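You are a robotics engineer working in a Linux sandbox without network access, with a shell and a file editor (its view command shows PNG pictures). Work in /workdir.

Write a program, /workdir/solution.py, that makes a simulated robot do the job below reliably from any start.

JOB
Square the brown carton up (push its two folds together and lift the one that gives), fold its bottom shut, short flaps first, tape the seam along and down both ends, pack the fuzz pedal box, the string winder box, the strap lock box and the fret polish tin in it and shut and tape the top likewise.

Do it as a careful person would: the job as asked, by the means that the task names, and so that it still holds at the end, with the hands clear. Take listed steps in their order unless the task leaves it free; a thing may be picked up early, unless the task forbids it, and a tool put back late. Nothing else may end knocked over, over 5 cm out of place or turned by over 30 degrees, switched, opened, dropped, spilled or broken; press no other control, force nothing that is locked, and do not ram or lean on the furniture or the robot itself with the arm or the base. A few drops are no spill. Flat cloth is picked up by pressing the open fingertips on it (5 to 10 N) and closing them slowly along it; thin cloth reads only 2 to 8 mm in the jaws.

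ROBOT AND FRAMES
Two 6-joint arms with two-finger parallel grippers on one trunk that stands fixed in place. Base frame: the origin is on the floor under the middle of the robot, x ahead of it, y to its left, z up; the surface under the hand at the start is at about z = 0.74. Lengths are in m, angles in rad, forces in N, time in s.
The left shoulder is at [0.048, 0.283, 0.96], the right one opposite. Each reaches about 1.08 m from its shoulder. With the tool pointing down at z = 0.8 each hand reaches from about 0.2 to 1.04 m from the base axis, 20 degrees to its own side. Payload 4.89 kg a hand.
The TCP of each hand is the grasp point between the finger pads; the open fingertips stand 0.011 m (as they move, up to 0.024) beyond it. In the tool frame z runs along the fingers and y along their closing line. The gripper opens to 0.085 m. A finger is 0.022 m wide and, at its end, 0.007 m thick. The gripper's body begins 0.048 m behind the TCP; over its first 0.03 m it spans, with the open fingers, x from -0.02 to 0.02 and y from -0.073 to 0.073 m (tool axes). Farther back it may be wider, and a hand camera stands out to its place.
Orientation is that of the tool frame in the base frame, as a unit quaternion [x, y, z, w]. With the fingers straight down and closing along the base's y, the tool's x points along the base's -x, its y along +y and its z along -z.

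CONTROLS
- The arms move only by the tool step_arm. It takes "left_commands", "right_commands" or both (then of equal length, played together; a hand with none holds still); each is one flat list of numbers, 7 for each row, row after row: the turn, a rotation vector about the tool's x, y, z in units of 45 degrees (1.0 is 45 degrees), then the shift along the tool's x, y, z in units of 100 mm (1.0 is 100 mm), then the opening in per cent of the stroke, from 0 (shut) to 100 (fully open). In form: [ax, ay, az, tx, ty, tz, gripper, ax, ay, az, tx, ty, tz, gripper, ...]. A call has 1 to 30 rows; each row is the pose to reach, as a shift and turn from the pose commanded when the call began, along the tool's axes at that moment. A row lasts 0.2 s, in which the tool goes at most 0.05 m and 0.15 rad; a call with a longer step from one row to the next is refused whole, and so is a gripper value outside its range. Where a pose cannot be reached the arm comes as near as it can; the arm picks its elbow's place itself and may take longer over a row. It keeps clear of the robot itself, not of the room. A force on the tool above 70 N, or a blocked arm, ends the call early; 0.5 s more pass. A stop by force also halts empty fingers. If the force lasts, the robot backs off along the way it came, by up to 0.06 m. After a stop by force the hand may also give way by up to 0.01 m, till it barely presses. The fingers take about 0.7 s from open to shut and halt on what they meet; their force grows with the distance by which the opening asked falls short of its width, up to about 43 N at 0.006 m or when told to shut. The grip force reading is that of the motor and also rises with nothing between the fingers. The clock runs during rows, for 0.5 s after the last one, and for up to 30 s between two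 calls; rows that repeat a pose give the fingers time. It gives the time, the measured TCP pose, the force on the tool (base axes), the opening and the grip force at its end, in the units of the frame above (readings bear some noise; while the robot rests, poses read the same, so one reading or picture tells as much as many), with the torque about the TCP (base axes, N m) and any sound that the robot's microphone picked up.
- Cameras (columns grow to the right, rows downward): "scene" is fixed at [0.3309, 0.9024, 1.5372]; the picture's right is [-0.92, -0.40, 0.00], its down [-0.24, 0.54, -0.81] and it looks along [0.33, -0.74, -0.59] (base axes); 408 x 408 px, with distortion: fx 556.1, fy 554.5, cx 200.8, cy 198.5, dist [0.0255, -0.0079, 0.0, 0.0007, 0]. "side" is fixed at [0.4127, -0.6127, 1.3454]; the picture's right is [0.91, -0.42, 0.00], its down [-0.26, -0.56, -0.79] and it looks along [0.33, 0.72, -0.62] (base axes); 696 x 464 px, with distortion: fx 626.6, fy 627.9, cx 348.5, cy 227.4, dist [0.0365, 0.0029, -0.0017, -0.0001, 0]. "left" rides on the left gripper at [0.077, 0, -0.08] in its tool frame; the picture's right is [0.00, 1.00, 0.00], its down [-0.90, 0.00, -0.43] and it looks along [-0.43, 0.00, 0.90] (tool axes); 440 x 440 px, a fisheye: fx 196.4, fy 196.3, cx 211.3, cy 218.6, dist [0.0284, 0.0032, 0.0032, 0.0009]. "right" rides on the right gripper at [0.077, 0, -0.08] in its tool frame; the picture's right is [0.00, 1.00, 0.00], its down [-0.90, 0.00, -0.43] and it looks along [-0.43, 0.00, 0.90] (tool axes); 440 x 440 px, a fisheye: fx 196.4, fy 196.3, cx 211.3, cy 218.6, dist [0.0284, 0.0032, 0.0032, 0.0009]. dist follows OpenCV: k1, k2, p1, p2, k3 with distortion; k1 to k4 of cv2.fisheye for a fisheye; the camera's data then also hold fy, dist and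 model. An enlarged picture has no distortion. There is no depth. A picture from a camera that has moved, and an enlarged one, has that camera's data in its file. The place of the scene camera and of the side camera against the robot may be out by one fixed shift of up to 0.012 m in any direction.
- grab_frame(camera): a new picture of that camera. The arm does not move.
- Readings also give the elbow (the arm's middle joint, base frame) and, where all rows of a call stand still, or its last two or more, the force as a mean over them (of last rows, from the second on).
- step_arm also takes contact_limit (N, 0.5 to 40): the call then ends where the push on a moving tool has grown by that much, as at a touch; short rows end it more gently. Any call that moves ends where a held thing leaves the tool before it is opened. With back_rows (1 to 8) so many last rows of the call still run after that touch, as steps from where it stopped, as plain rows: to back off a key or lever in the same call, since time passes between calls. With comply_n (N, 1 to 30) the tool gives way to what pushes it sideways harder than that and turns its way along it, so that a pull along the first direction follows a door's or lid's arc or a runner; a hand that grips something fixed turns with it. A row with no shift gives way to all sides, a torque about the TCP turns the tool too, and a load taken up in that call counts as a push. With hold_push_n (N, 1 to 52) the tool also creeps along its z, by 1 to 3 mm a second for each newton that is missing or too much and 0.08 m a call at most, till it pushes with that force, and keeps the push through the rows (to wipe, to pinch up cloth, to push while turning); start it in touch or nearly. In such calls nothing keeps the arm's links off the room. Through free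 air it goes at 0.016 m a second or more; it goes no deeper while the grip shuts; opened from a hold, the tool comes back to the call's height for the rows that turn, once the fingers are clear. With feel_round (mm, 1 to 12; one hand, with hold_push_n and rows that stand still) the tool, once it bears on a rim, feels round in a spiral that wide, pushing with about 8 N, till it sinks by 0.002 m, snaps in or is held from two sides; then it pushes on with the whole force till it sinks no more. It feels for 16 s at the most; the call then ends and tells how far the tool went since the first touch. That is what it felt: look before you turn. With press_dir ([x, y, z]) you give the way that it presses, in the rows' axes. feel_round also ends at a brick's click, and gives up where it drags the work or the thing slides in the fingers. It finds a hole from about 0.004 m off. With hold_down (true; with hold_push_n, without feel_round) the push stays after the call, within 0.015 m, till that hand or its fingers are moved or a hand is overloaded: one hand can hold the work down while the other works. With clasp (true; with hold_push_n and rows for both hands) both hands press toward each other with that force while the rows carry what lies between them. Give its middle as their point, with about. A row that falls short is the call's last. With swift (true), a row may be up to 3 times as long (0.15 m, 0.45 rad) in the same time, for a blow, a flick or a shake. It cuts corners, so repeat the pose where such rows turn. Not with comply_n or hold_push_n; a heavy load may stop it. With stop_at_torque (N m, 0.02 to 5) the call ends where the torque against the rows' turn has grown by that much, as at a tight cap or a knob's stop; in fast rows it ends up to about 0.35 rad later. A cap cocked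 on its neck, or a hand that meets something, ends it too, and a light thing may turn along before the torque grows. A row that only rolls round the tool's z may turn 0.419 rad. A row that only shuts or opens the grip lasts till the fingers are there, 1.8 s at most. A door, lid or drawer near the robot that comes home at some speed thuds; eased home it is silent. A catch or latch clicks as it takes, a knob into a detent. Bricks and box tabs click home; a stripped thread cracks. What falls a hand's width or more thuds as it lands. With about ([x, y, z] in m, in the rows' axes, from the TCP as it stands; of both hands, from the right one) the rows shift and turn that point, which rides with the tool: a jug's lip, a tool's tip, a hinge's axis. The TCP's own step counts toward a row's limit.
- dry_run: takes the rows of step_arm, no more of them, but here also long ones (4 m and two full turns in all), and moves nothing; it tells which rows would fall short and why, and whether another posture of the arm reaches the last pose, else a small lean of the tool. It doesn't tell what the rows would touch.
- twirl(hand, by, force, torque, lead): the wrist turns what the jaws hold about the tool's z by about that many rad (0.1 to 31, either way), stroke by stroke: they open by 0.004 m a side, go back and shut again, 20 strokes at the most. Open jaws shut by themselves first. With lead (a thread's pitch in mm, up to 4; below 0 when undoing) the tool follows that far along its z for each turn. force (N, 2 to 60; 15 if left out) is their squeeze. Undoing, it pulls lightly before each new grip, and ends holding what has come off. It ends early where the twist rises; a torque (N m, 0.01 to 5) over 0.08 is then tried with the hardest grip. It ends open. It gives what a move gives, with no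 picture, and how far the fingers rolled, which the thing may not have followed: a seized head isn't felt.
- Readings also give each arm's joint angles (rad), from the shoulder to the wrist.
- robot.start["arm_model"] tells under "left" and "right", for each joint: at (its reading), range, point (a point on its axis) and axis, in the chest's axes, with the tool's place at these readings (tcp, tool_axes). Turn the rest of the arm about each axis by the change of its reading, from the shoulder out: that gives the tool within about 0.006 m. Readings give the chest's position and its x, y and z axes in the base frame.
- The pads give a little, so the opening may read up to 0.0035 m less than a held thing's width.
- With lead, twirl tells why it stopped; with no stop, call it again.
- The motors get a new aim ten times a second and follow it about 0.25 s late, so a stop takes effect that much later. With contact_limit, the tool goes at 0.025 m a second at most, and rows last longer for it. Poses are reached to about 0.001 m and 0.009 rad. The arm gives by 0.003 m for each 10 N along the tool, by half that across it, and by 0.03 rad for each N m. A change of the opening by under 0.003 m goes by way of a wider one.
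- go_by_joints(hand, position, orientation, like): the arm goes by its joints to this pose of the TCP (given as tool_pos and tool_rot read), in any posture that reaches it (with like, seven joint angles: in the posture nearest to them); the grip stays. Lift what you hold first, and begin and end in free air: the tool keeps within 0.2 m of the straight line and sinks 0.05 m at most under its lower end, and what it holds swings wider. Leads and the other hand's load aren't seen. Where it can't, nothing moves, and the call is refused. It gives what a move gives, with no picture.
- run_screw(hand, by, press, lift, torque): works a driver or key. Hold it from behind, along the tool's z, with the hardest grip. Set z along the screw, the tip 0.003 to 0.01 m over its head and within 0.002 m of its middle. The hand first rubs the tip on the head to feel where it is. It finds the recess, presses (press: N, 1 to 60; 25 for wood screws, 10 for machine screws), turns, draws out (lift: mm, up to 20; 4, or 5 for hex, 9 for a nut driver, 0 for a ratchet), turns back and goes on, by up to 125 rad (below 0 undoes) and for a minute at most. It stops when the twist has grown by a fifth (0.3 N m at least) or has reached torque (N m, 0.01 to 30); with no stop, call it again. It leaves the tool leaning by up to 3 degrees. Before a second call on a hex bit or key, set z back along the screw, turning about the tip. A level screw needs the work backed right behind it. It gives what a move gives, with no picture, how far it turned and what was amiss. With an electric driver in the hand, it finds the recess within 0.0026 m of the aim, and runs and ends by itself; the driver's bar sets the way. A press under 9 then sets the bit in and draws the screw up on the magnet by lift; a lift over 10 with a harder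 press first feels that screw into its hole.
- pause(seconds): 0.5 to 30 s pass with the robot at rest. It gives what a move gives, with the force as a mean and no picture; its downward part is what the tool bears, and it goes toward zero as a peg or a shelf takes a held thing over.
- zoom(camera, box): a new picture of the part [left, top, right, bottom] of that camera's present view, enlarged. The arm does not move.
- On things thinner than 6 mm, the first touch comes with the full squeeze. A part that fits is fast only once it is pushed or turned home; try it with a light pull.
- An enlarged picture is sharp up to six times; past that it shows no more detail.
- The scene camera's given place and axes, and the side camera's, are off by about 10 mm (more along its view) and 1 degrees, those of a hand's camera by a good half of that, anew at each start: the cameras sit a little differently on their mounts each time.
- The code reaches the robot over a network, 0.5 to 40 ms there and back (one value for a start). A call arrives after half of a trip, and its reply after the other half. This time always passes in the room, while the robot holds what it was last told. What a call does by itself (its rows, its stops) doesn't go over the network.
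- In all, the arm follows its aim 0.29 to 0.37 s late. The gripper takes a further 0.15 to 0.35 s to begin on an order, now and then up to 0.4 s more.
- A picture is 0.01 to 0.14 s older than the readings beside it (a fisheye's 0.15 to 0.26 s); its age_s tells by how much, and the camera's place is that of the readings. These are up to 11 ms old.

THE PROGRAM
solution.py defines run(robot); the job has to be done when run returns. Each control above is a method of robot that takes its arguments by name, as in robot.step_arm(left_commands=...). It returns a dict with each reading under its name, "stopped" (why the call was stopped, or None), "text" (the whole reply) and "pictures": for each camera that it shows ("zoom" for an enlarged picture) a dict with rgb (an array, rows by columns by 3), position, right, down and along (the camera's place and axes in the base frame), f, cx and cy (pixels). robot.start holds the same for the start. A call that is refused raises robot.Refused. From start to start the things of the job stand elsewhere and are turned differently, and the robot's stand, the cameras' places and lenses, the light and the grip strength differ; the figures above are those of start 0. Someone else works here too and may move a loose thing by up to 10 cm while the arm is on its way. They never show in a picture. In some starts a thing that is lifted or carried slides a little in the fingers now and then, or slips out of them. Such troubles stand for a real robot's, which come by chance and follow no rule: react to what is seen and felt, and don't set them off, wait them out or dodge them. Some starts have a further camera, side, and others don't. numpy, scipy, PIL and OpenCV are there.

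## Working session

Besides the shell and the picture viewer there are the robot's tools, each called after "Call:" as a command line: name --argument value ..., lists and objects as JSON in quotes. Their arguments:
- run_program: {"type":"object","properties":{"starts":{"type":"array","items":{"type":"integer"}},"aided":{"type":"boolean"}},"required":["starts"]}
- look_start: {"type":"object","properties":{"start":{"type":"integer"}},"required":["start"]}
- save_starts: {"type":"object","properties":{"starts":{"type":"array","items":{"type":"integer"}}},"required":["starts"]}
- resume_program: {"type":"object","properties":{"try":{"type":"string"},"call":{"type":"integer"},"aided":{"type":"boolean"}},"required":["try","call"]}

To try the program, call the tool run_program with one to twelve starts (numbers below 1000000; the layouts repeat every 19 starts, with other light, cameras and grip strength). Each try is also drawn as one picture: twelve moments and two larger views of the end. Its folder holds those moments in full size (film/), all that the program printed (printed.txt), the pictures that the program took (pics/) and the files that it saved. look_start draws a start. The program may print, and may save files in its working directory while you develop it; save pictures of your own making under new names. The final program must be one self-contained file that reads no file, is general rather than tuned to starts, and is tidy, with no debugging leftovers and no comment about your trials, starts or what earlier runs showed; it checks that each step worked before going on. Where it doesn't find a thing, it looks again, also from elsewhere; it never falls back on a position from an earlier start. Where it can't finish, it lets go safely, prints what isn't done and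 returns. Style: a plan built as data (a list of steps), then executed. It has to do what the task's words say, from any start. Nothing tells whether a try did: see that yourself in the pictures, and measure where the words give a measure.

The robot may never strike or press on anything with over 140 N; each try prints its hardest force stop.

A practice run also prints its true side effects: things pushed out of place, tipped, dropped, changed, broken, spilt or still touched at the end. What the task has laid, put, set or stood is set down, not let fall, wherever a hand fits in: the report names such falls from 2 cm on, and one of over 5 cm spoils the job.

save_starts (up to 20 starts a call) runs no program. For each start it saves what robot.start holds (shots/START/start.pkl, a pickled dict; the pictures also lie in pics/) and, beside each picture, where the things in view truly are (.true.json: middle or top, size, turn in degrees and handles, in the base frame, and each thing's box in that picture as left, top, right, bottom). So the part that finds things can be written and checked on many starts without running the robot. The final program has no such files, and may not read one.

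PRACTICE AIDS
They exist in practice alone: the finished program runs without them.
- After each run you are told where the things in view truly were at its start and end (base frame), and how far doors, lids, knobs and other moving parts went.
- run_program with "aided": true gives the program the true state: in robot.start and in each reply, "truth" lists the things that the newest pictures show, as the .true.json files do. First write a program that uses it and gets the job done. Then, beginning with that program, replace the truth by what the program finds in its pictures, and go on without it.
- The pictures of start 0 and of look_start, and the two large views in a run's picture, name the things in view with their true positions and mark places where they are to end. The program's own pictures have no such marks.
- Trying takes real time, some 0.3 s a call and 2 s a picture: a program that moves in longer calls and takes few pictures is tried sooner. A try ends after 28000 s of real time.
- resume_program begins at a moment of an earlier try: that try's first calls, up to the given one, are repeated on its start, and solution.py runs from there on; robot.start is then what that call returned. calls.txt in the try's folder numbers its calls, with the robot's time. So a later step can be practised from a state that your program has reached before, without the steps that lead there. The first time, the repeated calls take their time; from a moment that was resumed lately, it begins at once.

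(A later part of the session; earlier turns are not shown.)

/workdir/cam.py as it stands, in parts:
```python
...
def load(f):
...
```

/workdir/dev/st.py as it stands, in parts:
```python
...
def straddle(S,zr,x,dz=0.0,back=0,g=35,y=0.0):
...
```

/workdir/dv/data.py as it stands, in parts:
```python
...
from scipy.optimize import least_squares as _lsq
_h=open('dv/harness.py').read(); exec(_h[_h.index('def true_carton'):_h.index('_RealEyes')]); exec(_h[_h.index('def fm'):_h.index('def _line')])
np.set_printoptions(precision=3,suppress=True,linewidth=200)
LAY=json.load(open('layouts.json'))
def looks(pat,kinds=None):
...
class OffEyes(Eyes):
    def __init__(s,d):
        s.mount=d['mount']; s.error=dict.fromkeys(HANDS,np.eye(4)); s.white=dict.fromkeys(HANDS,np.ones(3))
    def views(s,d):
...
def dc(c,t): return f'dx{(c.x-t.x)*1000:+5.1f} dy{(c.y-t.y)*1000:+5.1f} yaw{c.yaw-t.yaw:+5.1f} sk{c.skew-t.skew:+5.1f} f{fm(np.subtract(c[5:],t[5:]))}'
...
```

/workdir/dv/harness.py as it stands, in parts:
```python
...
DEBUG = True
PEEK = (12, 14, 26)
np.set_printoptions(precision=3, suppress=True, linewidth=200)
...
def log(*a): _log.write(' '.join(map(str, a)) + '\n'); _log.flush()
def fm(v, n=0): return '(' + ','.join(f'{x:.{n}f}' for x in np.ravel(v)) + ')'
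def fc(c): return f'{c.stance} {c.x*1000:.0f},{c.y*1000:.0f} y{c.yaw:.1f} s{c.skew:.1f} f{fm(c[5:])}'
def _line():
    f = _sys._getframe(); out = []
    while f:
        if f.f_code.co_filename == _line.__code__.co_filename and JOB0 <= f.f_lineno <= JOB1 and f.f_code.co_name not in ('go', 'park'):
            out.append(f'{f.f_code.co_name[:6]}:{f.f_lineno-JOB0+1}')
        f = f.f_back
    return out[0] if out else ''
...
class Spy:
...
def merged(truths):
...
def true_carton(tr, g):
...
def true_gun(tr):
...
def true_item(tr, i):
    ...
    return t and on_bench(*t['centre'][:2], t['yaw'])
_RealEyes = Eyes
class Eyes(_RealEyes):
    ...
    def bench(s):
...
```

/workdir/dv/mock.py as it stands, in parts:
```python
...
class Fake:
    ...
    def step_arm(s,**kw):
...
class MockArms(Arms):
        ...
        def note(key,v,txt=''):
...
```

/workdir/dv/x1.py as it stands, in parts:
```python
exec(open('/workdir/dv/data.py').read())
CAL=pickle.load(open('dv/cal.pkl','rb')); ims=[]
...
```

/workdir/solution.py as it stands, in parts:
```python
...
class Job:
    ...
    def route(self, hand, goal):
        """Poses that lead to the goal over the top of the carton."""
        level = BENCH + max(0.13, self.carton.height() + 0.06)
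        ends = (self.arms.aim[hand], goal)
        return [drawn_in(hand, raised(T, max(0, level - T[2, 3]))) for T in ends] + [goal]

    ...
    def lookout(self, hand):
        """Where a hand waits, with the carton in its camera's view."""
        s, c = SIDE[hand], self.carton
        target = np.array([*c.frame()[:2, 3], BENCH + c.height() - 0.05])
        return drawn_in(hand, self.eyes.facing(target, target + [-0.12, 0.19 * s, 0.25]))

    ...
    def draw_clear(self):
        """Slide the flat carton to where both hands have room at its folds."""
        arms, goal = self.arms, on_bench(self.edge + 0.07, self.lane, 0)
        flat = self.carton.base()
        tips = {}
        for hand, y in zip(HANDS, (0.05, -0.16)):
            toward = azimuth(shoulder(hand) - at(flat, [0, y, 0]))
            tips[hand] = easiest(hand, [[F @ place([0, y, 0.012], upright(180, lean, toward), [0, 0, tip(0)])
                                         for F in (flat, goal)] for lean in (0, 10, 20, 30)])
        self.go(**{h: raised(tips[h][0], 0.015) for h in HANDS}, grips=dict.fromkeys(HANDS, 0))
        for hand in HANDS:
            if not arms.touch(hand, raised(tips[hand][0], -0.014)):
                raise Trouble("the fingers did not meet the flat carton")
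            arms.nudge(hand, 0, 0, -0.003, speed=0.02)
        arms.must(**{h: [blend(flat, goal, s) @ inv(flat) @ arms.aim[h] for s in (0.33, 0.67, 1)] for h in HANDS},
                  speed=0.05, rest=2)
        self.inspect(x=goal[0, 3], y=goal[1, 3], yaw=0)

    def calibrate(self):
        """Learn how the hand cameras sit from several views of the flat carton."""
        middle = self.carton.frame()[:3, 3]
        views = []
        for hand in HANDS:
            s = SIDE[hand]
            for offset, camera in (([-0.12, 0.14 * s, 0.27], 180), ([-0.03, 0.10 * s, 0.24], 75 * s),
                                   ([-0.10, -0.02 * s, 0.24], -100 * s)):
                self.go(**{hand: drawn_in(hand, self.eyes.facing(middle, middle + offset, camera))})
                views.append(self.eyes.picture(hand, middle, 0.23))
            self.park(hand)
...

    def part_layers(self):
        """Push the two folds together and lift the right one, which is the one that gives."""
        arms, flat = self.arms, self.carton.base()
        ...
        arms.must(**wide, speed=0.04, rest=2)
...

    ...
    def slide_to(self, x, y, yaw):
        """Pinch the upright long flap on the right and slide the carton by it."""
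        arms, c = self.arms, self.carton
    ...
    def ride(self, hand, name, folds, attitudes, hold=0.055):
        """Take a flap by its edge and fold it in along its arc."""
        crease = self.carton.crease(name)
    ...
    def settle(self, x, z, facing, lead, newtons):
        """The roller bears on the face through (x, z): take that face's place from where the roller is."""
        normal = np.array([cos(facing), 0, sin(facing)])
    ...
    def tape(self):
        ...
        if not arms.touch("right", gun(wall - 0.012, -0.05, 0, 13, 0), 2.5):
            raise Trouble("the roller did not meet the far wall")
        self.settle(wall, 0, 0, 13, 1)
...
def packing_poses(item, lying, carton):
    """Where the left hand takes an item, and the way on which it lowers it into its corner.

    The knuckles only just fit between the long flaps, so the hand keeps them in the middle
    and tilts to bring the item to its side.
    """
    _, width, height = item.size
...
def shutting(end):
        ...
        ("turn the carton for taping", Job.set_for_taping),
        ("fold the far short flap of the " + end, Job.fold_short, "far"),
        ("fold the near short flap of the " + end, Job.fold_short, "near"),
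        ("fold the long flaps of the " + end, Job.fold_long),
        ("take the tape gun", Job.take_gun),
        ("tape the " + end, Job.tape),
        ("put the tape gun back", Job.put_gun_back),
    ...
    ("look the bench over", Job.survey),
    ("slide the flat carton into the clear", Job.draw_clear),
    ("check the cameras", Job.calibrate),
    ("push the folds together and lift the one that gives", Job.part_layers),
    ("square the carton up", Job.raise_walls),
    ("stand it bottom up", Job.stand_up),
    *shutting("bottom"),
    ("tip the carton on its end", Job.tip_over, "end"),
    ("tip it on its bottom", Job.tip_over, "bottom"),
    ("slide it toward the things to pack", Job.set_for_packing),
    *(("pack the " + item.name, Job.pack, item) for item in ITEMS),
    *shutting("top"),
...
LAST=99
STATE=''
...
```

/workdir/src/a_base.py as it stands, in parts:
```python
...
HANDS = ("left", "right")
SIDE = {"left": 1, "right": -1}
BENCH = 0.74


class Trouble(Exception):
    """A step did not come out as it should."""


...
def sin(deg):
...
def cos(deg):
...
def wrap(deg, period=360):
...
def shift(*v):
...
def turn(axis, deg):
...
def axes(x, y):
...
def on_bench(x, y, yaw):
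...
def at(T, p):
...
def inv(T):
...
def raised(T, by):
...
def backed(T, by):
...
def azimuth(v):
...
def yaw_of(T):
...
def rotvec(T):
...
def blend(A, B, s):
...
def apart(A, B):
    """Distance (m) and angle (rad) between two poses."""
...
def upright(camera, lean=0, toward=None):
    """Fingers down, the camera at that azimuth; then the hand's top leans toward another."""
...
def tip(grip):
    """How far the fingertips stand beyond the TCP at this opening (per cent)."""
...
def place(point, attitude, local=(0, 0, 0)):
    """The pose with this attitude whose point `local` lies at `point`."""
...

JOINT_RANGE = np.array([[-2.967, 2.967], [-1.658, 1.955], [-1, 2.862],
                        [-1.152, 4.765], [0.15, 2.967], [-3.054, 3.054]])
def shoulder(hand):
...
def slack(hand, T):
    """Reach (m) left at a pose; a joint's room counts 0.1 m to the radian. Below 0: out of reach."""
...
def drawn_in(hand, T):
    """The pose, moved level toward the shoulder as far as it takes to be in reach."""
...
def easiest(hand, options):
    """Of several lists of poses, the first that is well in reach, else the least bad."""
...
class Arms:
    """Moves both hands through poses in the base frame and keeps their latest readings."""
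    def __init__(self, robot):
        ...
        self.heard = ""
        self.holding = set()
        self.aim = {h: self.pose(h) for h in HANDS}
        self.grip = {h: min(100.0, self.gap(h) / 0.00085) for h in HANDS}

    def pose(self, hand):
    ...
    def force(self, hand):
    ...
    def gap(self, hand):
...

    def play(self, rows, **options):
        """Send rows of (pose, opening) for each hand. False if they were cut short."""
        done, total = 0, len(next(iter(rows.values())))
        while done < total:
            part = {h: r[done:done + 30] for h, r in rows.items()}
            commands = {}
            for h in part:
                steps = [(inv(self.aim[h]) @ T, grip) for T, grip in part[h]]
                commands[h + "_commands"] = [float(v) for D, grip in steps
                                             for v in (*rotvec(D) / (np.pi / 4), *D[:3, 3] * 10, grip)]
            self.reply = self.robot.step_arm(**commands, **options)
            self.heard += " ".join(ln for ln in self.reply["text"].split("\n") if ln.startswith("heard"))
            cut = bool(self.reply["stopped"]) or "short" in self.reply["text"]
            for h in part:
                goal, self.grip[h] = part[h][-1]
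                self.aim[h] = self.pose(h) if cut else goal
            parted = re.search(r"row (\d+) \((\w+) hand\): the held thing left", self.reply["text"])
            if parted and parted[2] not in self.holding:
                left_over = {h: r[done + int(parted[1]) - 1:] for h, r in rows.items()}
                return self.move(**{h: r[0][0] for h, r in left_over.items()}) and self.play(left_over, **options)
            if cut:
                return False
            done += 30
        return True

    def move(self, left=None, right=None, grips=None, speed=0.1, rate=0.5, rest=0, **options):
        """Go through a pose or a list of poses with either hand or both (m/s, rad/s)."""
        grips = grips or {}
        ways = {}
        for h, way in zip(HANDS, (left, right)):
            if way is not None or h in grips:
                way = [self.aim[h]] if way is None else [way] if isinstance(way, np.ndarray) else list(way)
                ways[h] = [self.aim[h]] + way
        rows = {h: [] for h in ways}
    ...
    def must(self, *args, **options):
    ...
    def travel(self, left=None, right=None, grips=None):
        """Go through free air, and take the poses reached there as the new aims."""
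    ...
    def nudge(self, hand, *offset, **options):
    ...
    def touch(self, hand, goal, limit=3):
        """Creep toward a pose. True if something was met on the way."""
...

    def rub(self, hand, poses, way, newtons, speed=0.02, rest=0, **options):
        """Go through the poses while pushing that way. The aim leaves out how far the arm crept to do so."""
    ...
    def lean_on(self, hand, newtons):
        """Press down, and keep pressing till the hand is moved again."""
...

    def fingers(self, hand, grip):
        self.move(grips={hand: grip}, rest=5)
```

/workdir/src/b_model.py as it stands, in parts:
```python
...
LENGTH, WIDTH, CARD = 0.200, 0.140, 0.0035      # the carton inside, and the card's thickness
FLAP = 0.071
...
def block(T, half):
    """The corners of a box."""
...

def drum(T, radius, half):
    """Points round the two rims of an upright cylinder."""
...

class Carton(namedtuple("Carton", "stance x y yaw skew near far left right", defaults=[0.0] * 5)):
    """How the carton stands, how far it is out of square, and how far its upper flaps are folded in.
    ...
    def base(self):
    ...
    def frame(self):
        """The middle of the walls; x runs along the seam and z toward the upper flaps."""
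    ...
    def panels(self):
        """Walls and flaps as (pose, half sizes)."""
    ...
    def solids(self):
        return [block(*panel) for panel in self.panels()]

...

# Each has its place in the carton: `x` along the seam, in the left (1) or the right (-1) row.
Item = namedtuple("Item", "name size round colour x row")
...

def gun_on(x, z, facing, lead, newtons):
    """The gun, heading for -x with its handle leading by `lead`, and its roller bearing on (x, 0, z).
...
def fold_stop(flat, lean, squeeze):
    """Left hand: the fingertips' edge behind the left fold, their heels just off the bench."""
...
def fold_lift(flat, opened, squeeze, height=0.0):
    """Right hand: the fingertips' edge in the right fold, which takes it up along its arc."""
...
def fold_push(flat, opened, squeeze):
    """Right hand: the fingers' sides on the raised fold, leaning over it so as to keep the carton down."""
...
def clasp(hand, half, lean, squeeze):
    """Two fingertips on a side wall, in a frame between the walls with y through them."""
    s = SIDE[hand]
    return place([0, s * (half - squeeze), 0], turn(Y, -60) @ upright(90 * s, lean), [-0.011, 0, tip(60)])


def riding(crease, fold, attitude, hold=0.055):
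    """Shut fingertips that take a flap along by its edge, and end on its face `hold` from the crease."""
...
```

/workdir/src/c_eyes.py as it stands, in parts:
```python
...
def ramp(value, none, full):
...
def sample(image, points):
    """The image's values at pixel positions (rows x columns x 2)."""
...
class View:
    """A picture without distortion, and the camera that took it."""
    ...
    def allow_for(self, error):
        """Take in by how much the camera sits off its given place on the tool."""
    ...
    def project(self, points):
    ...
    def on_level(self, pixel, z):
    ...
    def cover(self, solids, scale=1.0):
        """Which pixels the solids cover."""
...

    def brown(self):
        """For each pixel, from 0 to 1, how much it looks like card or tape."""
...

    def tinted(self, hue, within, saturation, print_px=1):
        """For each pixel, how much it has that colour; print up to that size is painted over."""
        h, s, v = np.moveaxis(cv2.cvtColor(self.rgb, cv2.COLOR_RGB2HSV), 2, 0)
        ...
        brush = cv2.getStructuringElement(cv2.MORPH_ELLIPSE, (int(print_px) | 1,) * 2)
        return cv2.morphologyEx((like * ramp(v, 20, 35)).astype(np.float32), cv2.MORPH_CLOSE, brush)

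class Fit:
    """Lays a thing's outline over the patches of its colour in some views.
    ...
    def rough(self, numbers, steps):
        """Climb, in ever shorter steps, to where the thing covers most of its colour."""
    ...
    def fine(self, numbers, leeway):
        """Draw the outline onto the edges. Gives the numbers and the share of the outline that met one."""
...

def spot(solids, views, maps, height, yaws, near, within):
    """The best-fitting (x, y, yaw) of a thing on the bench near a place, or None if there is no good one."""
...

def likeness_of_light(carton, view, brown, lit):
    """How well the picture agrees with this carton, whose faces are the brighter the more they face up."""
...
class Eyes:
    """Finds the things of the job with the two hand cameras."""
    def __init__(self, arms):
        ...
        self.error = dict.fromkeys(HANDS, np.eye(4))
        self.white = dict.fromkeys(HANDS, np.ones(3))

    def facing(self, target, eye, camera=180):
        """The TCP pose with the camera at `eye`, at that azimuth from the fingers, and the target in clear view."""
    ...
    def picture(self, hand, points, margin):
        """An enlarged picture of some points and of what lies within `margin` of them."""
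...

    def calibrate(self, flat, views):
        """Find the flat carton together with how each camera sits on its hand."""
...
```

View /workdir/v/a.png

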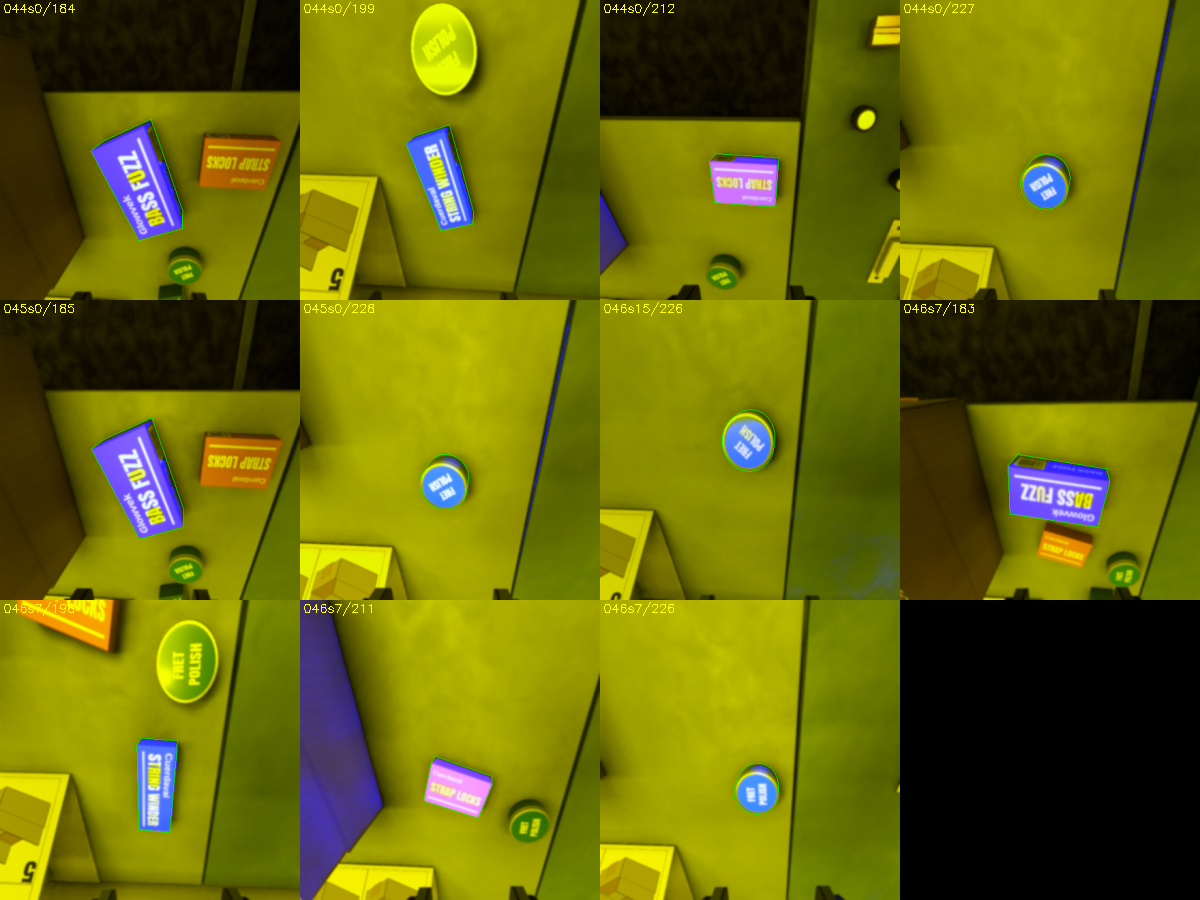

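```bash
cd /workdir; cp -r src src_v1; python3 - <<'E'
s=open('src/a_base.py').read()
s=s.replace('''    """A step did not come out as it should."""
''','''    """A step did not come out as it should; it may be tried again."""


class Lost(Exception):
    """A thing of the job is nowhere to be seen."""
''')
s=s.replace("[-1.658, 1.955], [-1, 2.862],","[-1.658, 1.955], [-1, 2.76],")
s=s.replace("self.holding = set()","self.holding = {}           # the width of what a hand carries")
a=s.index("    def play("); b=s.index("    def move(")
s=s[:a]+'''    def play(self, rows, **options):
        """Send rows of (pose, opening) for each hand. False if they were cut short."""
        commands = {}
        for h in rows:
            steps = [(inv(self.aim[h]) @ T, grip) for T, grip in rows[h][:30]]
            commands[h + "_commands"] = [float(v) for D, grip in steps
                                         for v in (*rotvec(D) / (np.pi / 4), *D[:3, 3] * 10, grip)]
        self.reply = self.robot.step_arm(**commands, **options)
        text, stopped = self.reply["text"], self.reply["stopped"]
        self.heard += " ".join(line for line in text.split("\\n") if line.startswith("heard"))
        missed = 0
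        for h in rows:
            self.aim[h], self.grip[h] = rows[h][:30][-1]
            off = apart(self.aim[h], self.pose(h))[0] if "short by" in text else 0
            if stopped or off > 0.005:
                self.aim[h] = self.pose(h)
            missed = max(missed, off)
        parted = re.search(r"row (\\d+) \\((\\w+) hand\\): the held thing left", text)
        for h, width in self.holding.items():
            if self.gap(h) < width - 0.012 or parted and parted[2] == h:
                del self.holding[h]
                raise Trouble("what the %s hand held slipped out" % h)
        if not parted and (stopped or missed > 0.012):
            return False
        left_over = {h: r[int(parted[1]) - 1 if parted else 30:] for h, r in rows.items()}
        if not all(left_over.values()):
            return True
        if (parted or missed > 0.005) and not self.move(**{h: r[0][0] for h, r in left_over.items()}):
            return False
        return self.play(left_over, **options)

'''+s[b:]
s=s.replace('''    def rub(''','''    def ease(self, *args, **options):
        """Go where nothing should be in the way, gently enough to stop if something is."""
        self.must(*args, speed=0.025, contact_limit=9, **options)

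    def rub(''')
s=s.replace('''    def fingers(self, hand, grip):
        self.move(grips={hand: grip}, rest=5)
''','''    def fingers(self, hand, grip):
        self.holding.pop(hand, None)
        self.move(grips={hand: grip}, rest=5)

    def take(self, hand, width):
        """Shut the fingers on a thing of that width."""
        self.fingers(hand, 0)
        if abs(self.gap(hand) - width) > 0.006:
            self.fingers(hand, min(100, (width + 0.03) / STROKE))
            raise Trouble("the %s hand did not get hold" % hand)
        self.holding[hand] = self.gap(hand)
''')
s=s.replace("BENCH = 0.74\n","BENCH = 0.74\nSTROKE = 0.00085        # m of opening for each per cent\n").replace("self.gap(h) / 0.00085","self.gap(h) / STROKE")
open('src/a_base.py','w').write(s)

s=open('src/b_model.py').read()
a=s.index("# Each has its place"); b=s.index("def gun_on(")
s=s[:a]+'''# The colour is (hue, its leeway, least saturation). Each thing has its place in the carton:
# `x` along the seam, in the left (1) or the right (-1) row.
Item = namedtuple("Item", "name size round colour x row")
ITEMS = (
    Item("fuzz pedal box", (0.105, 0.055, 0.042), False, (275, 25, 0.3), 0.040, 1),
    Item("string winder box", (0.100, 0.040, 0.030), False, (215, 20, 0.35), 0.042, -1),
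    Item("strap lock box", (0.070, 0.046, 0.026), False, (22, 13, 0.65), -0.054, -1),
    Item("fret polish tin", (0.051, 0.051, 0.030), True, (135, 35, 0.25), -0.045, 1),
)


def item_solids(item, lying):
    """Its coloured parts: all of a box, the label on a tin's lid."""
    if item.round:
        return [disc(lying @ shift(0, 0, item.size[2]), item.size[0] / 2 - 0.003)]
    return [block(lying @ shift(0, 0, item.size[2] / 2), np.array(item.size) / 2)]


# The gun's frame lies in its handle, with x toward the roller and z up as it rests on the bench.
GUN_HALF, HANDLE_WIDTH = 0.029, 0.022
HUB, HUB_RADIUS = np.array([0.134, 0.026, 0.02]), 0.037
ROLLER, ROLLER_RADIUS = np.array([0.235, -0.0335, 0.0]), 0.012
GUN_GIVE = np.array([0.00035, 0.0016, 0.0016])      # m per N at the roller
GUN_GRASP = shift(0.03, 0, 0.002) @ turn(Y, -45) @ axes(-X, Y)


def gun_solids(gun):
    """Its red parts: the handle and the face of the hub."""
    return [block(gun @ shift(0.006, 0, 0), [0.063, HANDLE_WIDTH / 2, 0.014]), disc(gun @ shift(HUB), HUB_RADIUS)]


'''+s[b:]
a=s.index("def drum("); b=s.index("class Carton")
s=s[:a]+'''def disc(T, radius):
    return at(T, [(radius * cos(a), radius * sin(a), 0) for a in range(0, 360, 15)])


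'''+s[b:]
s=s.replace('''        return [block(*panel) for panel in self.panels()]''','''        return [block(panel, half - 0.0005) for panel, half in self.panels()]''')
s=s.replace('''turn(Y, -60) @ upright(90 * s, lean)''','''turn(Y, -58) @ upright(90 * s, lean)''')
s=s.replace('''def riding(''','''def straddle(top, lean):
    """Left hand: a fingertip on each long flap, toward the near end."""
    return top @ place([-0.06, 0, 0], upright(180, lean), [0.011, 0, tip(68)])


def beside_seam(top):
    """Left hand: shut fingertips on the left flap, clear of the tape."""
    return top @ place([0, 0.058, 0], upright(105, 45), [0.011, 0, tip(0)])


def riding(''')
open('src/b_model.py','w').write(s)

s=open('src/c_eyes.py').read()
s=s.replace('''        return cv2.morphologyEx((like * ramp(v, 20, 35)).astype(np.float32), cv2.MORPH_CLOSE, brush)''','''        like = cv2.morphologyEx((like * ramp(v, 20, 35)).astype(np.float32), cv2.MORPH_CLOSE, brush)
        rims, _ = cv2.findContours((like > 0.5).astype(np.uint8), cv2.RETR_EXTERNAL, cv2.CHAIN_APPROX_SIMPLE)
        return np.maximum(like, cv2.erode(cv2.drawContours(np.zeros_like(like), rims, -1, 1, cv2.FILLED), None))''')
s=s.replace('''    def tinted(self, hue, within, saturation, print_px=1):
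        """For each pixel, how much it has that colour; print up to that size is painted over."""''','''    def tinted(self, hue, within, saturation, print_px):
        """For each pixel, how much it has that colour; print up to that size, or enclosed by it, is painted over."""''')
s=s.replace('''    def brown(self):''','''    def colours(self, points):
        """The logarithms of red, green and blue at points in space."""
        return np.log(sample(self.rgb, self.project(np.reshape(points, (1, -1, 3))))[0] + 4).T

    def shows(self, solids):
        """The share of the solids' corners that lie in the picture."""
        return (np.abs(self.project(np.vstack(solids)) - self.centre) < self.centre).all(1).mean()

    def brown(self):''')
a=s.index("def spot("); b=s.index("def likeness_of_light")
s=s[:a]+'''def spot(solids, views, colour, height, yaws, near, within):
    """The pose on the bench near a place at which a thing fits best into one of the views, or None."""
    found = []
    for view in views:
        likeness = colour(view)
        fit = Fit(lambda numbers: solids(on_bench(*numbers)), [view], [likeness])
        _, _, stats, centres = cv2.connectedComponentsWithStats((likeness > 0.5).astype(np.uint8))
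        for area, centre in sorted(zip(stats[1:, 4], map(tuple, centres[1:])), reverse=True)[:12]:
            x, y, _ = view.on_level(centre, BENCH + height)
            if np.hypot(x - near[0], y - near[1]) > within or area < 0.15 * view.cover(fit.solids([x, y, 0])).sum():
                continue
            _, numbers = max((fit.rough([x, y, yaw], [0.016, 0.016, 16]) for yaw in yaws), key=lambda t: t[0])
            numbers, share = fit.fine(numbers, [0.01, 0.01, 10])
            filled = (likeness * view.cover(fit.solids(numbers))).sum() / max(1, view.cover(fit.solids(numbers)).sum())
            found.append((share * filled * view.shows(fit.solids(numbers)), numbers))
    worth, numbers = max(found, key=lambda t: t[0], default=(0, None))
    if DEBUG: note('spot', '%.2f' % worth, len(found))
    return on_bench(*numbers) if worth > 0.35 else None


'''+s[b:]
s=s.replace('''        self.white = dict.fromkeys(HANDS, np.ones(3))
''','''        self.white = dict.fromkeys(HANDS, np.ones(3))
        self.lit = {}               # how bright card that faces up is to each camera
''')
a=s.index("    def calibrate(")
s=s[:a]+'''    def balance(self, view, region):
        """Take the grey of the bench, which fills most of a region, for this camera's white."""
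        r, g, b = view.colours(region)
        grey = (np.abs(r - g) < 0.13) & (np.abs(b - g) < 0.16) & (g > np.log(80))
        if grey.any():
            cast = np.exp([np.median((r - g)[grey]), 0, np.median((b - g)[grey])])
            self.white[view.hand] = self.white[view.hand] * cast
            view.rgb /= np.float32(cast)

    def bench_edge(self, view, y):
        """Where the grey of the bench begins, ahead of the robot and about that y; or None."""
        xs, firsts = np.arange(0.35, 0.95, 0.002), []
        for line in y + np.arange(-0.15, 0.15, 0.01):
            r, g, b = view.colours([(x, line, BENCH) for x in xs])
            grey = (np.abs(r - g) < 0.1) & (np.abs(b - g) < 0.1) & (g > np.log(75))
            firsts += list(xs[np.flatnonzero(np.convolve(grey, np.ones(8), "valid") == 8)[:1]])
        return np.percentile(firsts, 25) if len(firsts) > 10 else None

    def flat_carton(self, views, near, within):
        """The carton as it lies flat, or None."""
        def lying(middle):
            return Carton("side", *at(middle, [0, WIDTH / 2, 0])[:2], wrap(yaw_of(middle)), 88)

        found = spot(lambda T: lying(T).solids(), views, View.brown, 0.005, (-25, 0, 25), near, within)
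        return None if found is None else lying(found)

    def gun(self, views, near, within):
        """How the tape gun lies, or None."""
        from_hub = shift(-HUB[0], -HUB[1], GUN_HALF)
        found = spot(lambda T: gun_solids(T @ from_hub), views, lambda view: view.tinted(2, 12, 0.25, 3),
                     GUN_HALF + HUB[2], range(0, 360, 30), near, within)
        return None if found is None else found @ from_hub

    def item(self, item, views, near, within, hidden=()):
        """How a thing to pack lies, or None. What the `hidden` solids cover is left out."""
        def colour(view):
            print_px = 0.016 * view.f / np.linalg.norm(view.camera[:3, 3] - [*near[:2], BENCH])
            return view.tinted(*item.colour, print_px) * (1 - view.cover(hidden))

        return spot(lambda T: item_solids(item, T), views, colour, item.size[2] * 0.9,
                    (0,) if item.round else (0, 60, 120), near, within)

    def calibrate(self, flat, views):
        """Find the flat carton together with how each camera sits on its hand; None if they do not agree."""
        def solids(numbers):
            for hand, off in zip(HANDS, numbers[3:].reshape(2, 6)):
                slip = shift(off[:3])
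                slip[:3, :3] = cv2.Rodrigues(off[3:])[0]
                self.error[hand] = self.mount[hand] @ slip @ inv(self.mount[hand])
            for view in views:
                view.allow_for(self.error[view.hand])
            return Carton("side", *numbers[:3], 88).solids()

        fit = Fit(solids, views, [view.brown() for view in views])
        _, numbers = fit.rough([*flat[1:4]] + [0] * 12, [0.016, 0.016, 6] + [0.006, 0.006, 0.008, 0, 0, 0] * 2)
        numbers, share = fit.fine(numbers, [0.02, 0.02, 5] + ([0.005] * 3 + [0.008] * 3) * 2)
        card = solids(numbers)
        if DEBUG: note('calibrate', '%.2f' % share, fm(numbers[3:] * 1000))
        if share < 0.8:
            return None
        for hand in HANDS:
            self.lit[hand] = np.median(np.concatenate([v.rgb[v.cover(card) > 0, 1] for v in views if v.hand == hand]))
        return Carton("side", *numbers[:3], 88)

    def carton(self, guess, views):
        """The share of the carton's outline that is seen near the guess, and the carton as it is there."""
        lying = guess.stance == "side"
        fit = Fit(lambda numbers: Carton(guess.stance, *numbers).solids(), views, [view.brown() for view in views])
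        _, numbers = fit.rough(guess[1:], [0.02, 0.02, 8, 12 * lying, 0, 0, 0, 0])
        free = [2 * (not lying and fold < 80) for fold in guess[5:]]
        numbers, share = fit.fine(numbers, [0.02, 0.02, 8, 5] + free)
        return share, Carton(guess.stance, *numbers)

    def fold(self, carton, name, views):
        """Roughly how far a flap is folded in, as told by the light on it."""
        browns = [view.brown() for view in views]
        return max(range(0, 81, 20), key=lambda fold: sum(
            likeness_of_light(carton._replace(**{name: fold}), view, brown, self.lit[view.hand])
            for view, brown in zip(views, browns)))

    def taped(self, carton, view):
        """Whether tape covers the seam from end to end and runs down the near wall."""
        line = [(x, 0) for x in np.linspace(-0.095, 0.095, 20)]
        line += [(-LENGTH / 2 - CARD, -z) for z in np.linspace(0.01, 0.035, 6)]
        warmth = {}
        for y in (-0.05, -0.006, 0.006, 0.05):
            r, _, b = view.colours(at(carton.top(), [(x, y, z) for x, z in line]))
            warmth[y] = r - b
        covered = np.minimum(warmth[-0.006], warmth[0.006]) - np.minimum(warmth[-0.05], warmth[0.05]) > 0.2
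        if DEBUG: note('taped', ''.join('.#'[int(k)] for k in covered))
        return covered[:20].mean() > 0.85 and covered[20:].mean() > 0.6


'''
open('src/c_eyes.py','w').write(s)
E
cat > src/d_job.py <<'E'
# ---------------------------------------------------------------- the job

# From where a camera looks at the carton or at a thing on the bench: first, and if it must look again.
LOOKOUTS = ((-0.12, 0.19, 0.25), (-0.20, 0.14, 0.33), (-0.08, 0.25, 0.37))
OVERLOOKS = ((-0.10, 0.03, 0.26), (-0.20, 0.05, 0.32), (-0.08, 0.15, 0.38))


class Job:
    """The steps, each with a check that tells whether it worked."""

    def __init__(self, robot):
        self.arms = Arms(robot)
        self.eyes = Eyes(self.arms)
        self.attempt = 0
        self.edge = None            # x of the bench's near edge
        self.lane = None            # y of the free strip between the gun and the things to pack
        self.carton = None          # as last seen, or as it should be by now
        self.earlier = None         # as it stood before a turn that has not been checked yet
        self.goal = None            # (x, y, yaw) to which it is being slid
        self.views = []             # in which it was last seen
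        self.calibrated = False
        self.gun = None             # where it lies, or lay
        self.seam = None            # the top of the carton, as felt with the roller
        self.items = {}             # where those lie that are still to be packed
        self.carried = None         # the pose in which the left hand took the thing that it carries

    # ---- getting about

    def route(self, hand, goal):
        """Poses that lead to the goal over the top of the carton."""
        level = BENCH + max(0.13, self.carton.height() + 0.06)
        ends = (self.arms.aim[hand], goal)
        return [drawn_in(hand, raised(T, max(0, level - T[2, 3]))) for T in ends] + [goal]

    def go(self, left=None, right=None, grips=None):
        goals = {h: self.route(h, T) for h, T in zip(HANDS, (left, right)) if T is not None}
        self.arms.travel(**goals, grips=grips)

    def lookout(self, hand, offset=LOOKOUTS[0]):
        """Where a hand waits, with the carton in its camera's view."""
        target = np.array([*self.carton.frame()[:2, 3], BENCH + self.carton.height() - 0.05])
        return drawn_in(hand, self.eyes.facing(target, target + np.multiply(offset, [1, SIDE[hand], 1])))

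    def look_at(self, hand, point, offset, margin):
        """Bring a camera over a point and take its picture."""
        eye = point + np.multiply(offset, [1, SIDE[hand], 1])
        eye[2] = max(eye[2], BENCH + self.carton.height() + 0.13 * (abs(eye[1] - self.carton.y) < 0.22))
        self.go(**{hand: drawn_in(hand, self.eyes.facing(point, eye))})
        return self.eyes.picture(hand, [point], margin)

    def inspect(self, hands=HANDS):
        """Find the carton again, from elsewhere if need be."""
        guesses = [c for c in (self.carton, self.earlier) if c]
        for k, offset in enumerate(LOOKOUTS):
            self.go(**{h: self.lookout(h, offset) for h in hands})
            self.views = [self.eyes.picture(h, self.carton.solids(), 0.12 if k else 0.03) for h in hands]
            share, seen = max(self.eyes.carton(guess, self.views) for guess in guesses)
            if DEBUG: seen_carton(self, share, seen)
            if share > 0.55 and min(view.shows(seen.solids()) for view in self.views) > 0.85:
                self.carton, self.earlier = seen, None
                return seen
            guesses.append(seen)
        raise Lost("the carton is not to be seen as it should be")

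    def let_go(self):
        """Set down what the hands hold and draw them back into the free."""
        arms = self.arms
        if self.holds_gun():
            arms.nudge("right", 0, 0, 0.08, speed=0.05)
            self.put_gun_back()
        elif "right" in arms.holding:
            arms.fingers("right", 30)
        if "left" in arms.holding:
            arms.nudge("left", 0, 0, max(0, BENCH + 0.2 - arms.aim["left"][2, 3]))
            self.go(left=raised(self.carried, 0.02))
            arms.touch("left", raised(self.carried, -0.005), 2)
            arms.fingers("left", min(100, (arms.gap("left") + 0.014) / STROKE))
        arms.move(**{h: drawn_in(h, backed(arms.aim[h], 0.04)) for h in HANDS}, speed=0.05)
        if self.carton:
            self.go(**{h: self.lookout(h) for h in HANDS})

    # ---- finding the things

    def survey(self):
        arms, eyes, views = self.arms, self.eyes, []
        eye_x, eye_z, spread = ((0.55, 1.2, 0), (0.62, 1.16, 0.08), (0.45, 1.25, -0.05))[self.attempt]
        middles = {"left": np.array([0.78, 0.05 + spread, BENCH]), "right": np.array([0.78, -0.3 - spread, BENCH])}
        arms.travel(**{h: drawn_in(h, eyes.facing(p, [eye_x, 1.4 * p[1] + 0.1, eye_z])) for h, p in middles.items()})
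        for hand, middle in middles.items():
            views.append(eyes.picture(hand, [middle], 0.36))
            eyes.balance(views[-1], [(x, y, BENCH) for x in np.arange(0.6, 0.9, 0.005) for y in np.arange(-0.5, 0.1, 0.005)])
        self.carton = eyes.flat_carton(views, (0.75, -0.2), 0.4) or self.carton
        gun = eyes.gun(views, (0.85, -0.45), 0.4)
        if gun is not None:
            self.gun, self.lane = gun, gun[1, 3] + 0.333
            self.edge = eyes.bench_edge(views[1], gun[1, 3] + 0.05) or self.edge
        for item in ITEMS:
            lying = eyes.item(item, views, middles["left"], 0.35)
            if lying is not None:
                self.items[item] = lying
        if DEBUG: seen_bench(self)

    def has_seen_all(self):
        return bool(self.carton and self.edge) and len(self.items) == len(ITEMS)

    def calibrate(self):
        """Learn how the hand cameras sit from several views of the flat carton."""
        middle, views = self.carton.frame()[:3, 3], []
        self.go(**{h: self.lookout(h, LOOKOUTS[2]) for h in HANDS})
        for hand in HANDS:
            s = SIDE[hand]
            for offset, camera in (([-0.22, 0.05 * s, 0.24], 180), ([-0.03, 0.20 * s, 0.23], 75 * s),
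                                   ([-0.12, -0.04 * s, 0.27], -100 * s)):
                self.go(**{hand: drawn_in(hand, self.eyes.facing(middle, middle + offset, camera))})
                views.append(self.eyes.picture(hand, self.carton.solids(), 0.1 if self.attempt else 0.035))
            self.go(**{hand: self.lookout(hand, LOOKOUTS[2])})
        flat = self.eyes.calibrate(self.carton, views)
        self.calibrated, self.carton = flat is not None, flat or self.carton
        if DEBUG: seen_carton(self, 1, self.carton, 'calibrate')

    def is_calibrated(self):
        return self.calibrated

    # ---- squaring up

    def draw_clear(self):
        """Slide the flat carton to where both hands have room at its folds."""
        self.goal = (self.edge + 0.07, self.lane, 0)
        arms, flat, goal = self.arms, self.carton.base(), on_bench(*self.goal)
        tips = {}
        for hand, y in zip(HANDS, (0.05, -0.16)):
            toward = azimuth(shoulder(hand) - at(flat, [0, y, 0]))
            tips[hand] = easiest(hand, [[F @ place([0, y, 0.012], upright(180, lean, toward), [0, 0, tip(0)])
                                         for F in (flat, goal)] for lean in (0, 10, 20, 30)])
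        self.go(**{h: raised(tips[h][0], 0.015) for h in HANDS}, grips=dict.fromkeys(HANDS, 0))
        for hand in HANDS:
            if not arms.touch(hand, raised(tips[hand][0], -0.014)):
                raise Trouble("the fingers did not meet the flat carton")
            arms.nudge(hand, 0, 0, -0.003, speed=0.02)
        arms.must(**{h: [blend(flat, goal, s) @ inv(flat) @ arms.aim[h] for s in (0.33, 0.67, 1)] for h in HANDS},
                  speed=0.05, rest=2)
        self.carton = Carton("side", *self.goal, self.carton.skew)

    def is_in_place(self):
        c, (x, y, yaw) = self.inspect(), self.goal
        return np.hypot(c.x - x, c.y - y) < 0.02 and abs(c.yaw - yaw) < 7

    def part_layers(self):
        """Push the two folds together and lift the right one, which is the one that gives."""
        arms, flat, harder = self.arms, self.carton.base(), 0.0015 * self.attempt
        wide = {"left": fold_stop(flat, 8, -0.008), "right": fold_lift(flat, 2, -0.01)}
        self.go(**{h: raised(wide[h], 0.02) for h in HANDS}, grips={"left": 40, "right": 30})
        arms.ease(**wide, rest=2)
        arc = [(opened, push + harder) for opened, push in ((2, .005), (9.5, .005), (9.5, .008), (18, .006), (30, .003))]
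        arms.must(left=[fold_stop(flat, 8, push) for _, push in arc], right=[fold_lift(flat, *a) for a in arc],
                  speed=0.015, rest=2)
        arc = ((38, 0.003), (45, 0.002), (35, -0.002), (25, -0.004), (15, -0.008), (15, -0.015))
        arms.must(left=[fold_stop(flat, 8, push) for push in (0.002, 0.002, 0, 0, 0, -0.008)],
                  right=[fold_lift(flat, *a) for a in arc], speed=0.035)
        self.carton = self.carton._replace(skew=75)

    def is_parted(self):
        return self.inspect().skew < 83

    def raise_walls(self):
        """Push the right fold on till the walls stand, and bend them well past square, as they spring back."""
        arms, flat, rest = self.arms, self.carton.base(), min(90 - self.carton.skew, 85)
        wide = {"left": fold_stop(flat, 24, -0.01), "right": fold_push(flat, rest, -0.012)}
        self.go(**{h: raised(wide[h], 0.02) for h in HANDS}, grips={"left": 40, "right": 30})
        arms.ease(**wide)
        room = np.clip(self.lane - 0.02 - self.carton.y, -0.03, 0)
        slid = {a: flat @ shift(0, room * ramp(a, rest + 15, rest + 55), 0) for a in np.linspace(rest, 97, 12)}
        arms.must(left=[fold_stop(F, 24, np.interp(a, [25, 70], [0.003, -0.002])) for a, F in slid.items()],
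                  right=[fold_push(F, a, np.interp(a, [80, 97], [0.004, 0.008])) for a, F in slid.items()],
                  speed=0.04, rest=2)
        flat = slid[97]
        self.carton = self.carton._replace(x=flat[0, 3], y=flat[1, 3], skew=0)
        clear = shift(0, 0.012, 0.004) @ arms.aim["left"]
        arms.travel(left=[clear, shift(0, 0.02, 0.06) @ clear, shift(-0.08, 0.18, 0) @ self.lookout("left")])
        arms.must(right=[fold_push(flat, a, np.interp(a, [105, 130], [0.008, 0.003])) for a in np.linspace(100, 135, 8)],
                  speed=0.04, rest=30)
        if DEBUG: note([t['now'] for t in arms.reply.get('truth', []) if 'wall' in t['name']])
        arms.must(right=[fold_push(flat, a, np.interp(a, [80, 130], [-0.01, 0])) for a in range(130, 70, -8)], speed=0.06)

    def is_square(self):
        return abs(self.inspect().skew) < 8

    # ---- turning the carton

    def tip_over(self, stance):
        """Clasp the carton's sides and tip its near end up by a quarter turn."""
        arms, c = self.arms, self.carton
        start, after = c.frame(), (self.edge + 0.11, self.lane)
        half = (LENGTH if c.stance == "side" else WIDTH) / 2 + CARD
        grip = shift(start[:3, 3]) @ turn(Z, c.yaw) @ shift(-0.02 * (c.stance == "end"), 0, 0.02 * (c.stance == "side"))
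        corners, carried = at(inv(start), np.vstack(c.solids())), {}
        for s in np.linspace(0, 1, 9):
            T = turn(Z, -c.yaw * s) @ turn(grip[:3, 1], 90 * s) @ shift(-start[:3, 3]) @ start
            x, y = start[:2, 3] * (1 - s) + np.array(after) * s
            carried[s] = shift(x, y, BENCH + 0.012 - at(T, corners)[:, 2].min()) @ T @ inv(start) @ grip

        def hands(frames, squeeze):
            """The hands start steep, which keeps the forearms high, and lean out as they need more reach."""
            return {h: [F @ clasp(h, half, 30 + {"left": 22, "right": 14}[h] * s, squeeze) for s, F in frames] for h in HANDS}

        wide = hands([(0, grip)], -0.018)
        self.go(**{h: shift(0, 0.02 * SIDE[h], 0.05) @ wide[h][0] for h in HANDS}, grips=dict.fromkeys(HANDS, 60))
        arms.travel(**wide)
        arms.must(**hands([(0, grip)], 0.005), speed=0.03, rest=3)
        if min(SIDE[h] * arms.force(h)[1] for h in HANDS) < 4:
            raise Trouble("the hands did not get hold of the carton")
        self.earlier, self.carton = c, Carton(stance, *after, -90 * (stance == "flaps"))
        arms.must(**hands(carried.items(), 0.005), rate=0.3, rest=2)
        down = raised(carried[1], -0.014)
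        arms.must(**hands([(1, down)], 0.005), speed=0.02, rest=2)
        arms.must(**{h: hands([(1, down)], -0.012)[h] + hands([(1, raised(down, 0.04))], -0.04)[h] for h in HANDS}, speed=0.05)

    def stands_on(self, stance):
        return self.inspect().stance == stance

    def slide_to(self, x, y, yaw):
        """Pinch the upright long flap on the right and slide the carton by it."""
        arms, c = self.arms, self.carton
        self.goal, options = (x, y, yaw), []
        for camera, lean in product((-90, 90), (0, 15, 30)):
            pinch = inv(c.base()) @ c.crease("right") @ turn(Y, -c.right) @ place(
                [0, 0, FLAP - 0.012], upright(camera, lean, -90))
            options.append([blend(c.base(), on_bench(x, y, yaw), s) @ pinch for s in np.linspace(0, 1, 7)])
        way = easiest("right", options)
        self.go(right=raised(way[0], 0.05), grips={"right": 45})
        arms.ease(right=way[0])
        arms.take("right", CARD)
        self.carton = c._replace(x=x, y=y, yaw=yaw)
        arms.must(right=[raised(T, 0.002) for T in way] + way[-1:], speed=0.06, rate=0.4, rest=2)
        arms.fingers("right", 30)
        arms.nudge("right", 0, 0, 0.05)

    def set_for_taping(self):
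        """Slide the carton to where both arms can follow its seam."""
        def room(goal):
            top = Carton(self.carton.stance, *goal).top()
            return min(0.012, slack("left", straddle(top, 45)), slack("left", beside_seam(top)), *(
                slack("right", top @ gun_on(*station, 0) @ GUN_GRASP)
                for station in ((0.125, 0.05, 0, 13), (-0.11, -0.03, 180, 56), (-0.14, -0.056, 180, 45))))

        self.slide_to(*max(((self.edge + x, self.lane, yaw) for x in (0.125, 0.135) for yaw in (-13, -18, -23)), key=room))

    def set_for_packing(self):
        room = min(T[1, 3] - item.size[0] / 2 for item, T in self.items.items()) - WIDTH / 2 - 0.045
        self.slide_to(np.clip(0.67, self.edge + 0.05, self.edge + 0.1), np.clip(room, self.lane, self.lane + 0.08), 0)

    # ---- folding

    def ride(self, hand, name, end, attitudes, hold):
        """Take a flap by its edge and fold it in along its arc."""
        crease, folds = self.carton.crease(name), np.linspace(min(getattr(self.carton, name), 2), end, 17)
        ways = [[riding(crease, a, attitude(a), hold) for a in folds] for attitude in attitudes]
        above, *way = easiest(hand, [[backed(way[0], 0.02)] + way for way in ways])
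        self.go(**{hand: above}, grips={hand: 0})
        self.arms.touch(hand, backed(way[0], -0.006))
        self.arms.must(**{hand: way}, speed=0.04, rest=2)

    def fold_short(self, name):
        """Fold a short flap in well past level, as it springs back."""
        self.ride("right", name, 120, [lambda a, k=k: upright(180 * (name == "far"), k) for k in (5, 15, 25)], 0.05)
        self.carton = self.carton._replace(**{name: 61}, skew=0)
        self.arms.nudge("right", 0, 0, 0.08)

    def is_folded(self, name):
        fold = self.eyes.fold(self.inspect(), name, self.views)
        if DEBUG: note('fold', name, fold)
        return fold > 50

    def fold_long(self):
        """Keep the short flaps down with two spread fingers, and bring the long ones over them."""
        arms = self.arms
        spread = self.carton.top() @ place([0, -0.04, -0.004], upright(-90), [0, 0, tip(100)])
        self.go(right=raised(spread, 0.06), grips={"right": 100})
        arms.must(right=raised(spread, -0.003), speed=0.04, rest=2)
        self.ride("left", "left", 90, [lambda a, k=k: turn(X, -k) @ upright(0, np.interp(a, [0, 55], [20, 35]))
                                       for k in (0, 10, 20, 30)], 0.04)
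        arms.lean_on("left", 12)
        arms.nudge("right", 0, 0, 0.11)
        self.ride("right", "right", 90, [lambda a, k=k: turn(X, k) @ upright(0, np.interp(a, [0, 55], [20, 35]))
                                         for k in (0, 10, 20)], 0.055)
        self.carton = self.carton._replace(near=88, far=88, left=52, right=44)
        arms.must(**{h: shift(0, 0.04 * SIDE[h], 0.06) @ arms.aim[h] for h in HANDS}, speed=0.05)

    def are_long_flaps_in(self):
        c = self.inspect()
        if DEBUG: note('fold', [self.eyes.fold(c, name, self.views) for name in HANDS])
        return all(self.eyes.fold(c, name, self.views) > 30 for name in HANDS)

    # ---- taping

    def take_gun(self):
        arms = self.arms
        for k, offset in enumerate(OVERLOOKS):
            middle = at(self.gun, [0.07, 0, 0])
            view = self.look_at("right", middle, np.multiply(offset, [1, 0.5, 1.08]), 0.25 if k else 0.17)
            gun = self.eyes.gun([view], middle, 0.3)
            if DEBUG: seen_gun(self, gun)
            if gun is not None:
                break
        else:
            raise Lost("the tape gun is not to be seen")
        self.gun, grasp = gun, gun @ GUN_GRASP
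        self.go(right=backed(grasp, 0.07), grips={"right": 80})
        arms.ease(right=grasp)
        arms.take("right", HANDLE_WIDTH)
        arms.must(right=raised(grasp, 0.06), speed=0.06, rest=4)
        if DEBUG: note('gun torque', fm(np.array(arms.reply['right_ft_torque']) @ gun[:3, :3], 2))

    def holds_gun(self):
        return self.arms.holding.get("right", 0) > HANDLE_WIDTH / 2

    def put_gun_back(self):
        arms, grasp = self.arms, self.gun @ GUN_GRASP
        arms.travel(right=[raised(grasp, 0.25), raised(grasp, 0.03)])
        arms.touch("right", raised(grasp, -0.008), 3)
        arms.fingers("right", 70)
        arms.must(right=backed(arms.aim["right"], 0.07), rest=3)

    def is_gun_down(self):
        return not self.holds_gun() and self.arms.gap("right") > 2 * HANDLE_WIDTH

    def gun_at(self, *station):
        return self.seam @ gun_on(*station) @ GUN_GRASP

    def roll(self, station, speed=0.02, rest=0):
        """Roll the gun to a station on one face of the carton, keeping up its push."""
        facing, _, newtons = station[2:]
        self.arms.rub("right", self.gun_at(*station), self.seam[:3, :3] @ [-cos(facing), 0, -sin(facing)], newtons, speed, rest)
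        if DEBUG: note('roller', fm(at(inv(self.seam) @ self.arms.pose('right') @ inv(GUN_GRASP), ROLLER)*1000,1))

    def settle(self, x, z, facing, lead, newtons):
        """The roller bears on the face through (x, z): take that face's place from where the roller is."""
        normal = np.array([cos(facing), 0, sin(facing)])
        contact = at(inv(self.seam) @ self.arms.pose("right") @ inv(GUN_GRASP), ROLLER) - ROLLER_RADIUS * normal
        error = normal * ((contact - [x, 0, z]) @ normal)
        self.seam = self.seam @ shift(error)
        self.arms.aim["right"] = self.gun_at(*(contact - error)[::2], facing, lead, newtons)
        if DEBUG: note('settle', fm(error*1000,1))

    def tape(self):
        """Lay one strip up the far wall, along the seam and down the near wall, and cut it."""
        if not self.holds_gun():
            self.take_gun()
        arms, top, gun, wall = self.arms, self.carton.top(), self.gun_at, LENGTH / 2 + CARD
        self.seam = top
        over, on = easiest("left", [[raised(straddle(top, lean), z) for z in (0.075, 0)] for lean in (35, 45)])
        self.go(left=over, grips={"left": 68})
        arms.must(left=on, speed=0.04)
        arms.lean_on("left", 24)
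        above = gun(wall + 0.018, 0.05, 0, 13, 0)
        arms.travel(right=[drawn_in("right", raised(arms.aim["right"], BENCH + 0.28 - arms.aim["right"][2, 3])),
                           shift(0, -0.1, 0) @ above, above, gun(wall + 0.014, -0.05, 0, 13, 0)])
        if not arms.touch("right", gun(wall - 0.012, -0.05, 0, 13, 0), 2.5):
            raise Trouble("the roller did not meet the far wall")
        self.settle(wall, 0, 0, 13, 1)
        arms.heard = ""
        self.roll((wall, -0.05, 0, 13, 6), rest=8)
        self.roll((wall, -0.012, 0, 15, 6), 0.012, 2)
        arms.must(right=[gun(wall, -0.003, 0, 17, 5), gun(wall - 0.002, -0.002, 45, 18, 5), gun(wall - 0.012, 0, 90, 18, 5)],
                  speed=0.012, rate=0.2, rest=2)
        self.roll((wall - 0.012, 0, 90, 18, 8), rest=3)
        self.roll((0.05, 0, 90, 5, 8))
        self.roll((0, 0, 90, 0, 8), rest=4)
        self.settle(0, 0, 90, 0, 8)
        side = beside_seam(top)
        arms.must(left=shift(-0.01, 0, 0.035) @ arms.aim["left"], speed=0.05)
        arms.travel(left=[shift(-0.04, 0.1, 0.02) @ arms.aim["left"], shift(0, 0.03, 0.04) @ side, raised(side, 0.012)],
                    grips={"left": 0})
        arms.must(left=side, speed=0.03)
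        arms.lean_on("left", 24)
        self.roll((-0.05, 0, 90, 10, 8))
        self.roll((-0.092, 0, 90, 26, 8), 0.025, 2)
        arms.must(right=[gun(-wall - 0.003, 0, 90, 30, 5), gun(-wall - 0.003, 0, 135, 38, 2),
                         gun(-wall - 0.003, -0.002, 180, 48, 0), gun(-wall - 0.002, -0.009, 180, 56, 0)], speed=0.03, rate=0.2)
        self.roll((-wall, -0.009, 180, 56, 6), rest=8)
        self.roll((-wall, -0.056, 180, 56, 6), 0.012, 2)
        self.carton = self.carton._replace(near=90, far=90, left=90, right=90)
        for lead in (48, 44, 41, 38, 35, 32):
            blade = max(0, 0.0256 * cos(lead) - 0.0118 * sin(lead) - ROLLER_RADIUS)
            arms.must(right=gun(-wall - blade, -0.056, 180, lead, 3), rate=0.2, rest=2)
            if "snap" in arms.heard:
                break
        arms.must(right=[gun(-wall - 0.035, -0.056, 180, 45, 0), gun(-wall - 0.05, 0.06, 180, 30, 0)], speed=0.08)
        arms.travel(left=shift(0, 0.02, 0.05) @ arms.aim["left"], right=shift(0, -0.15, 0) @ arms.aim["right"])

    def is_taped(self):
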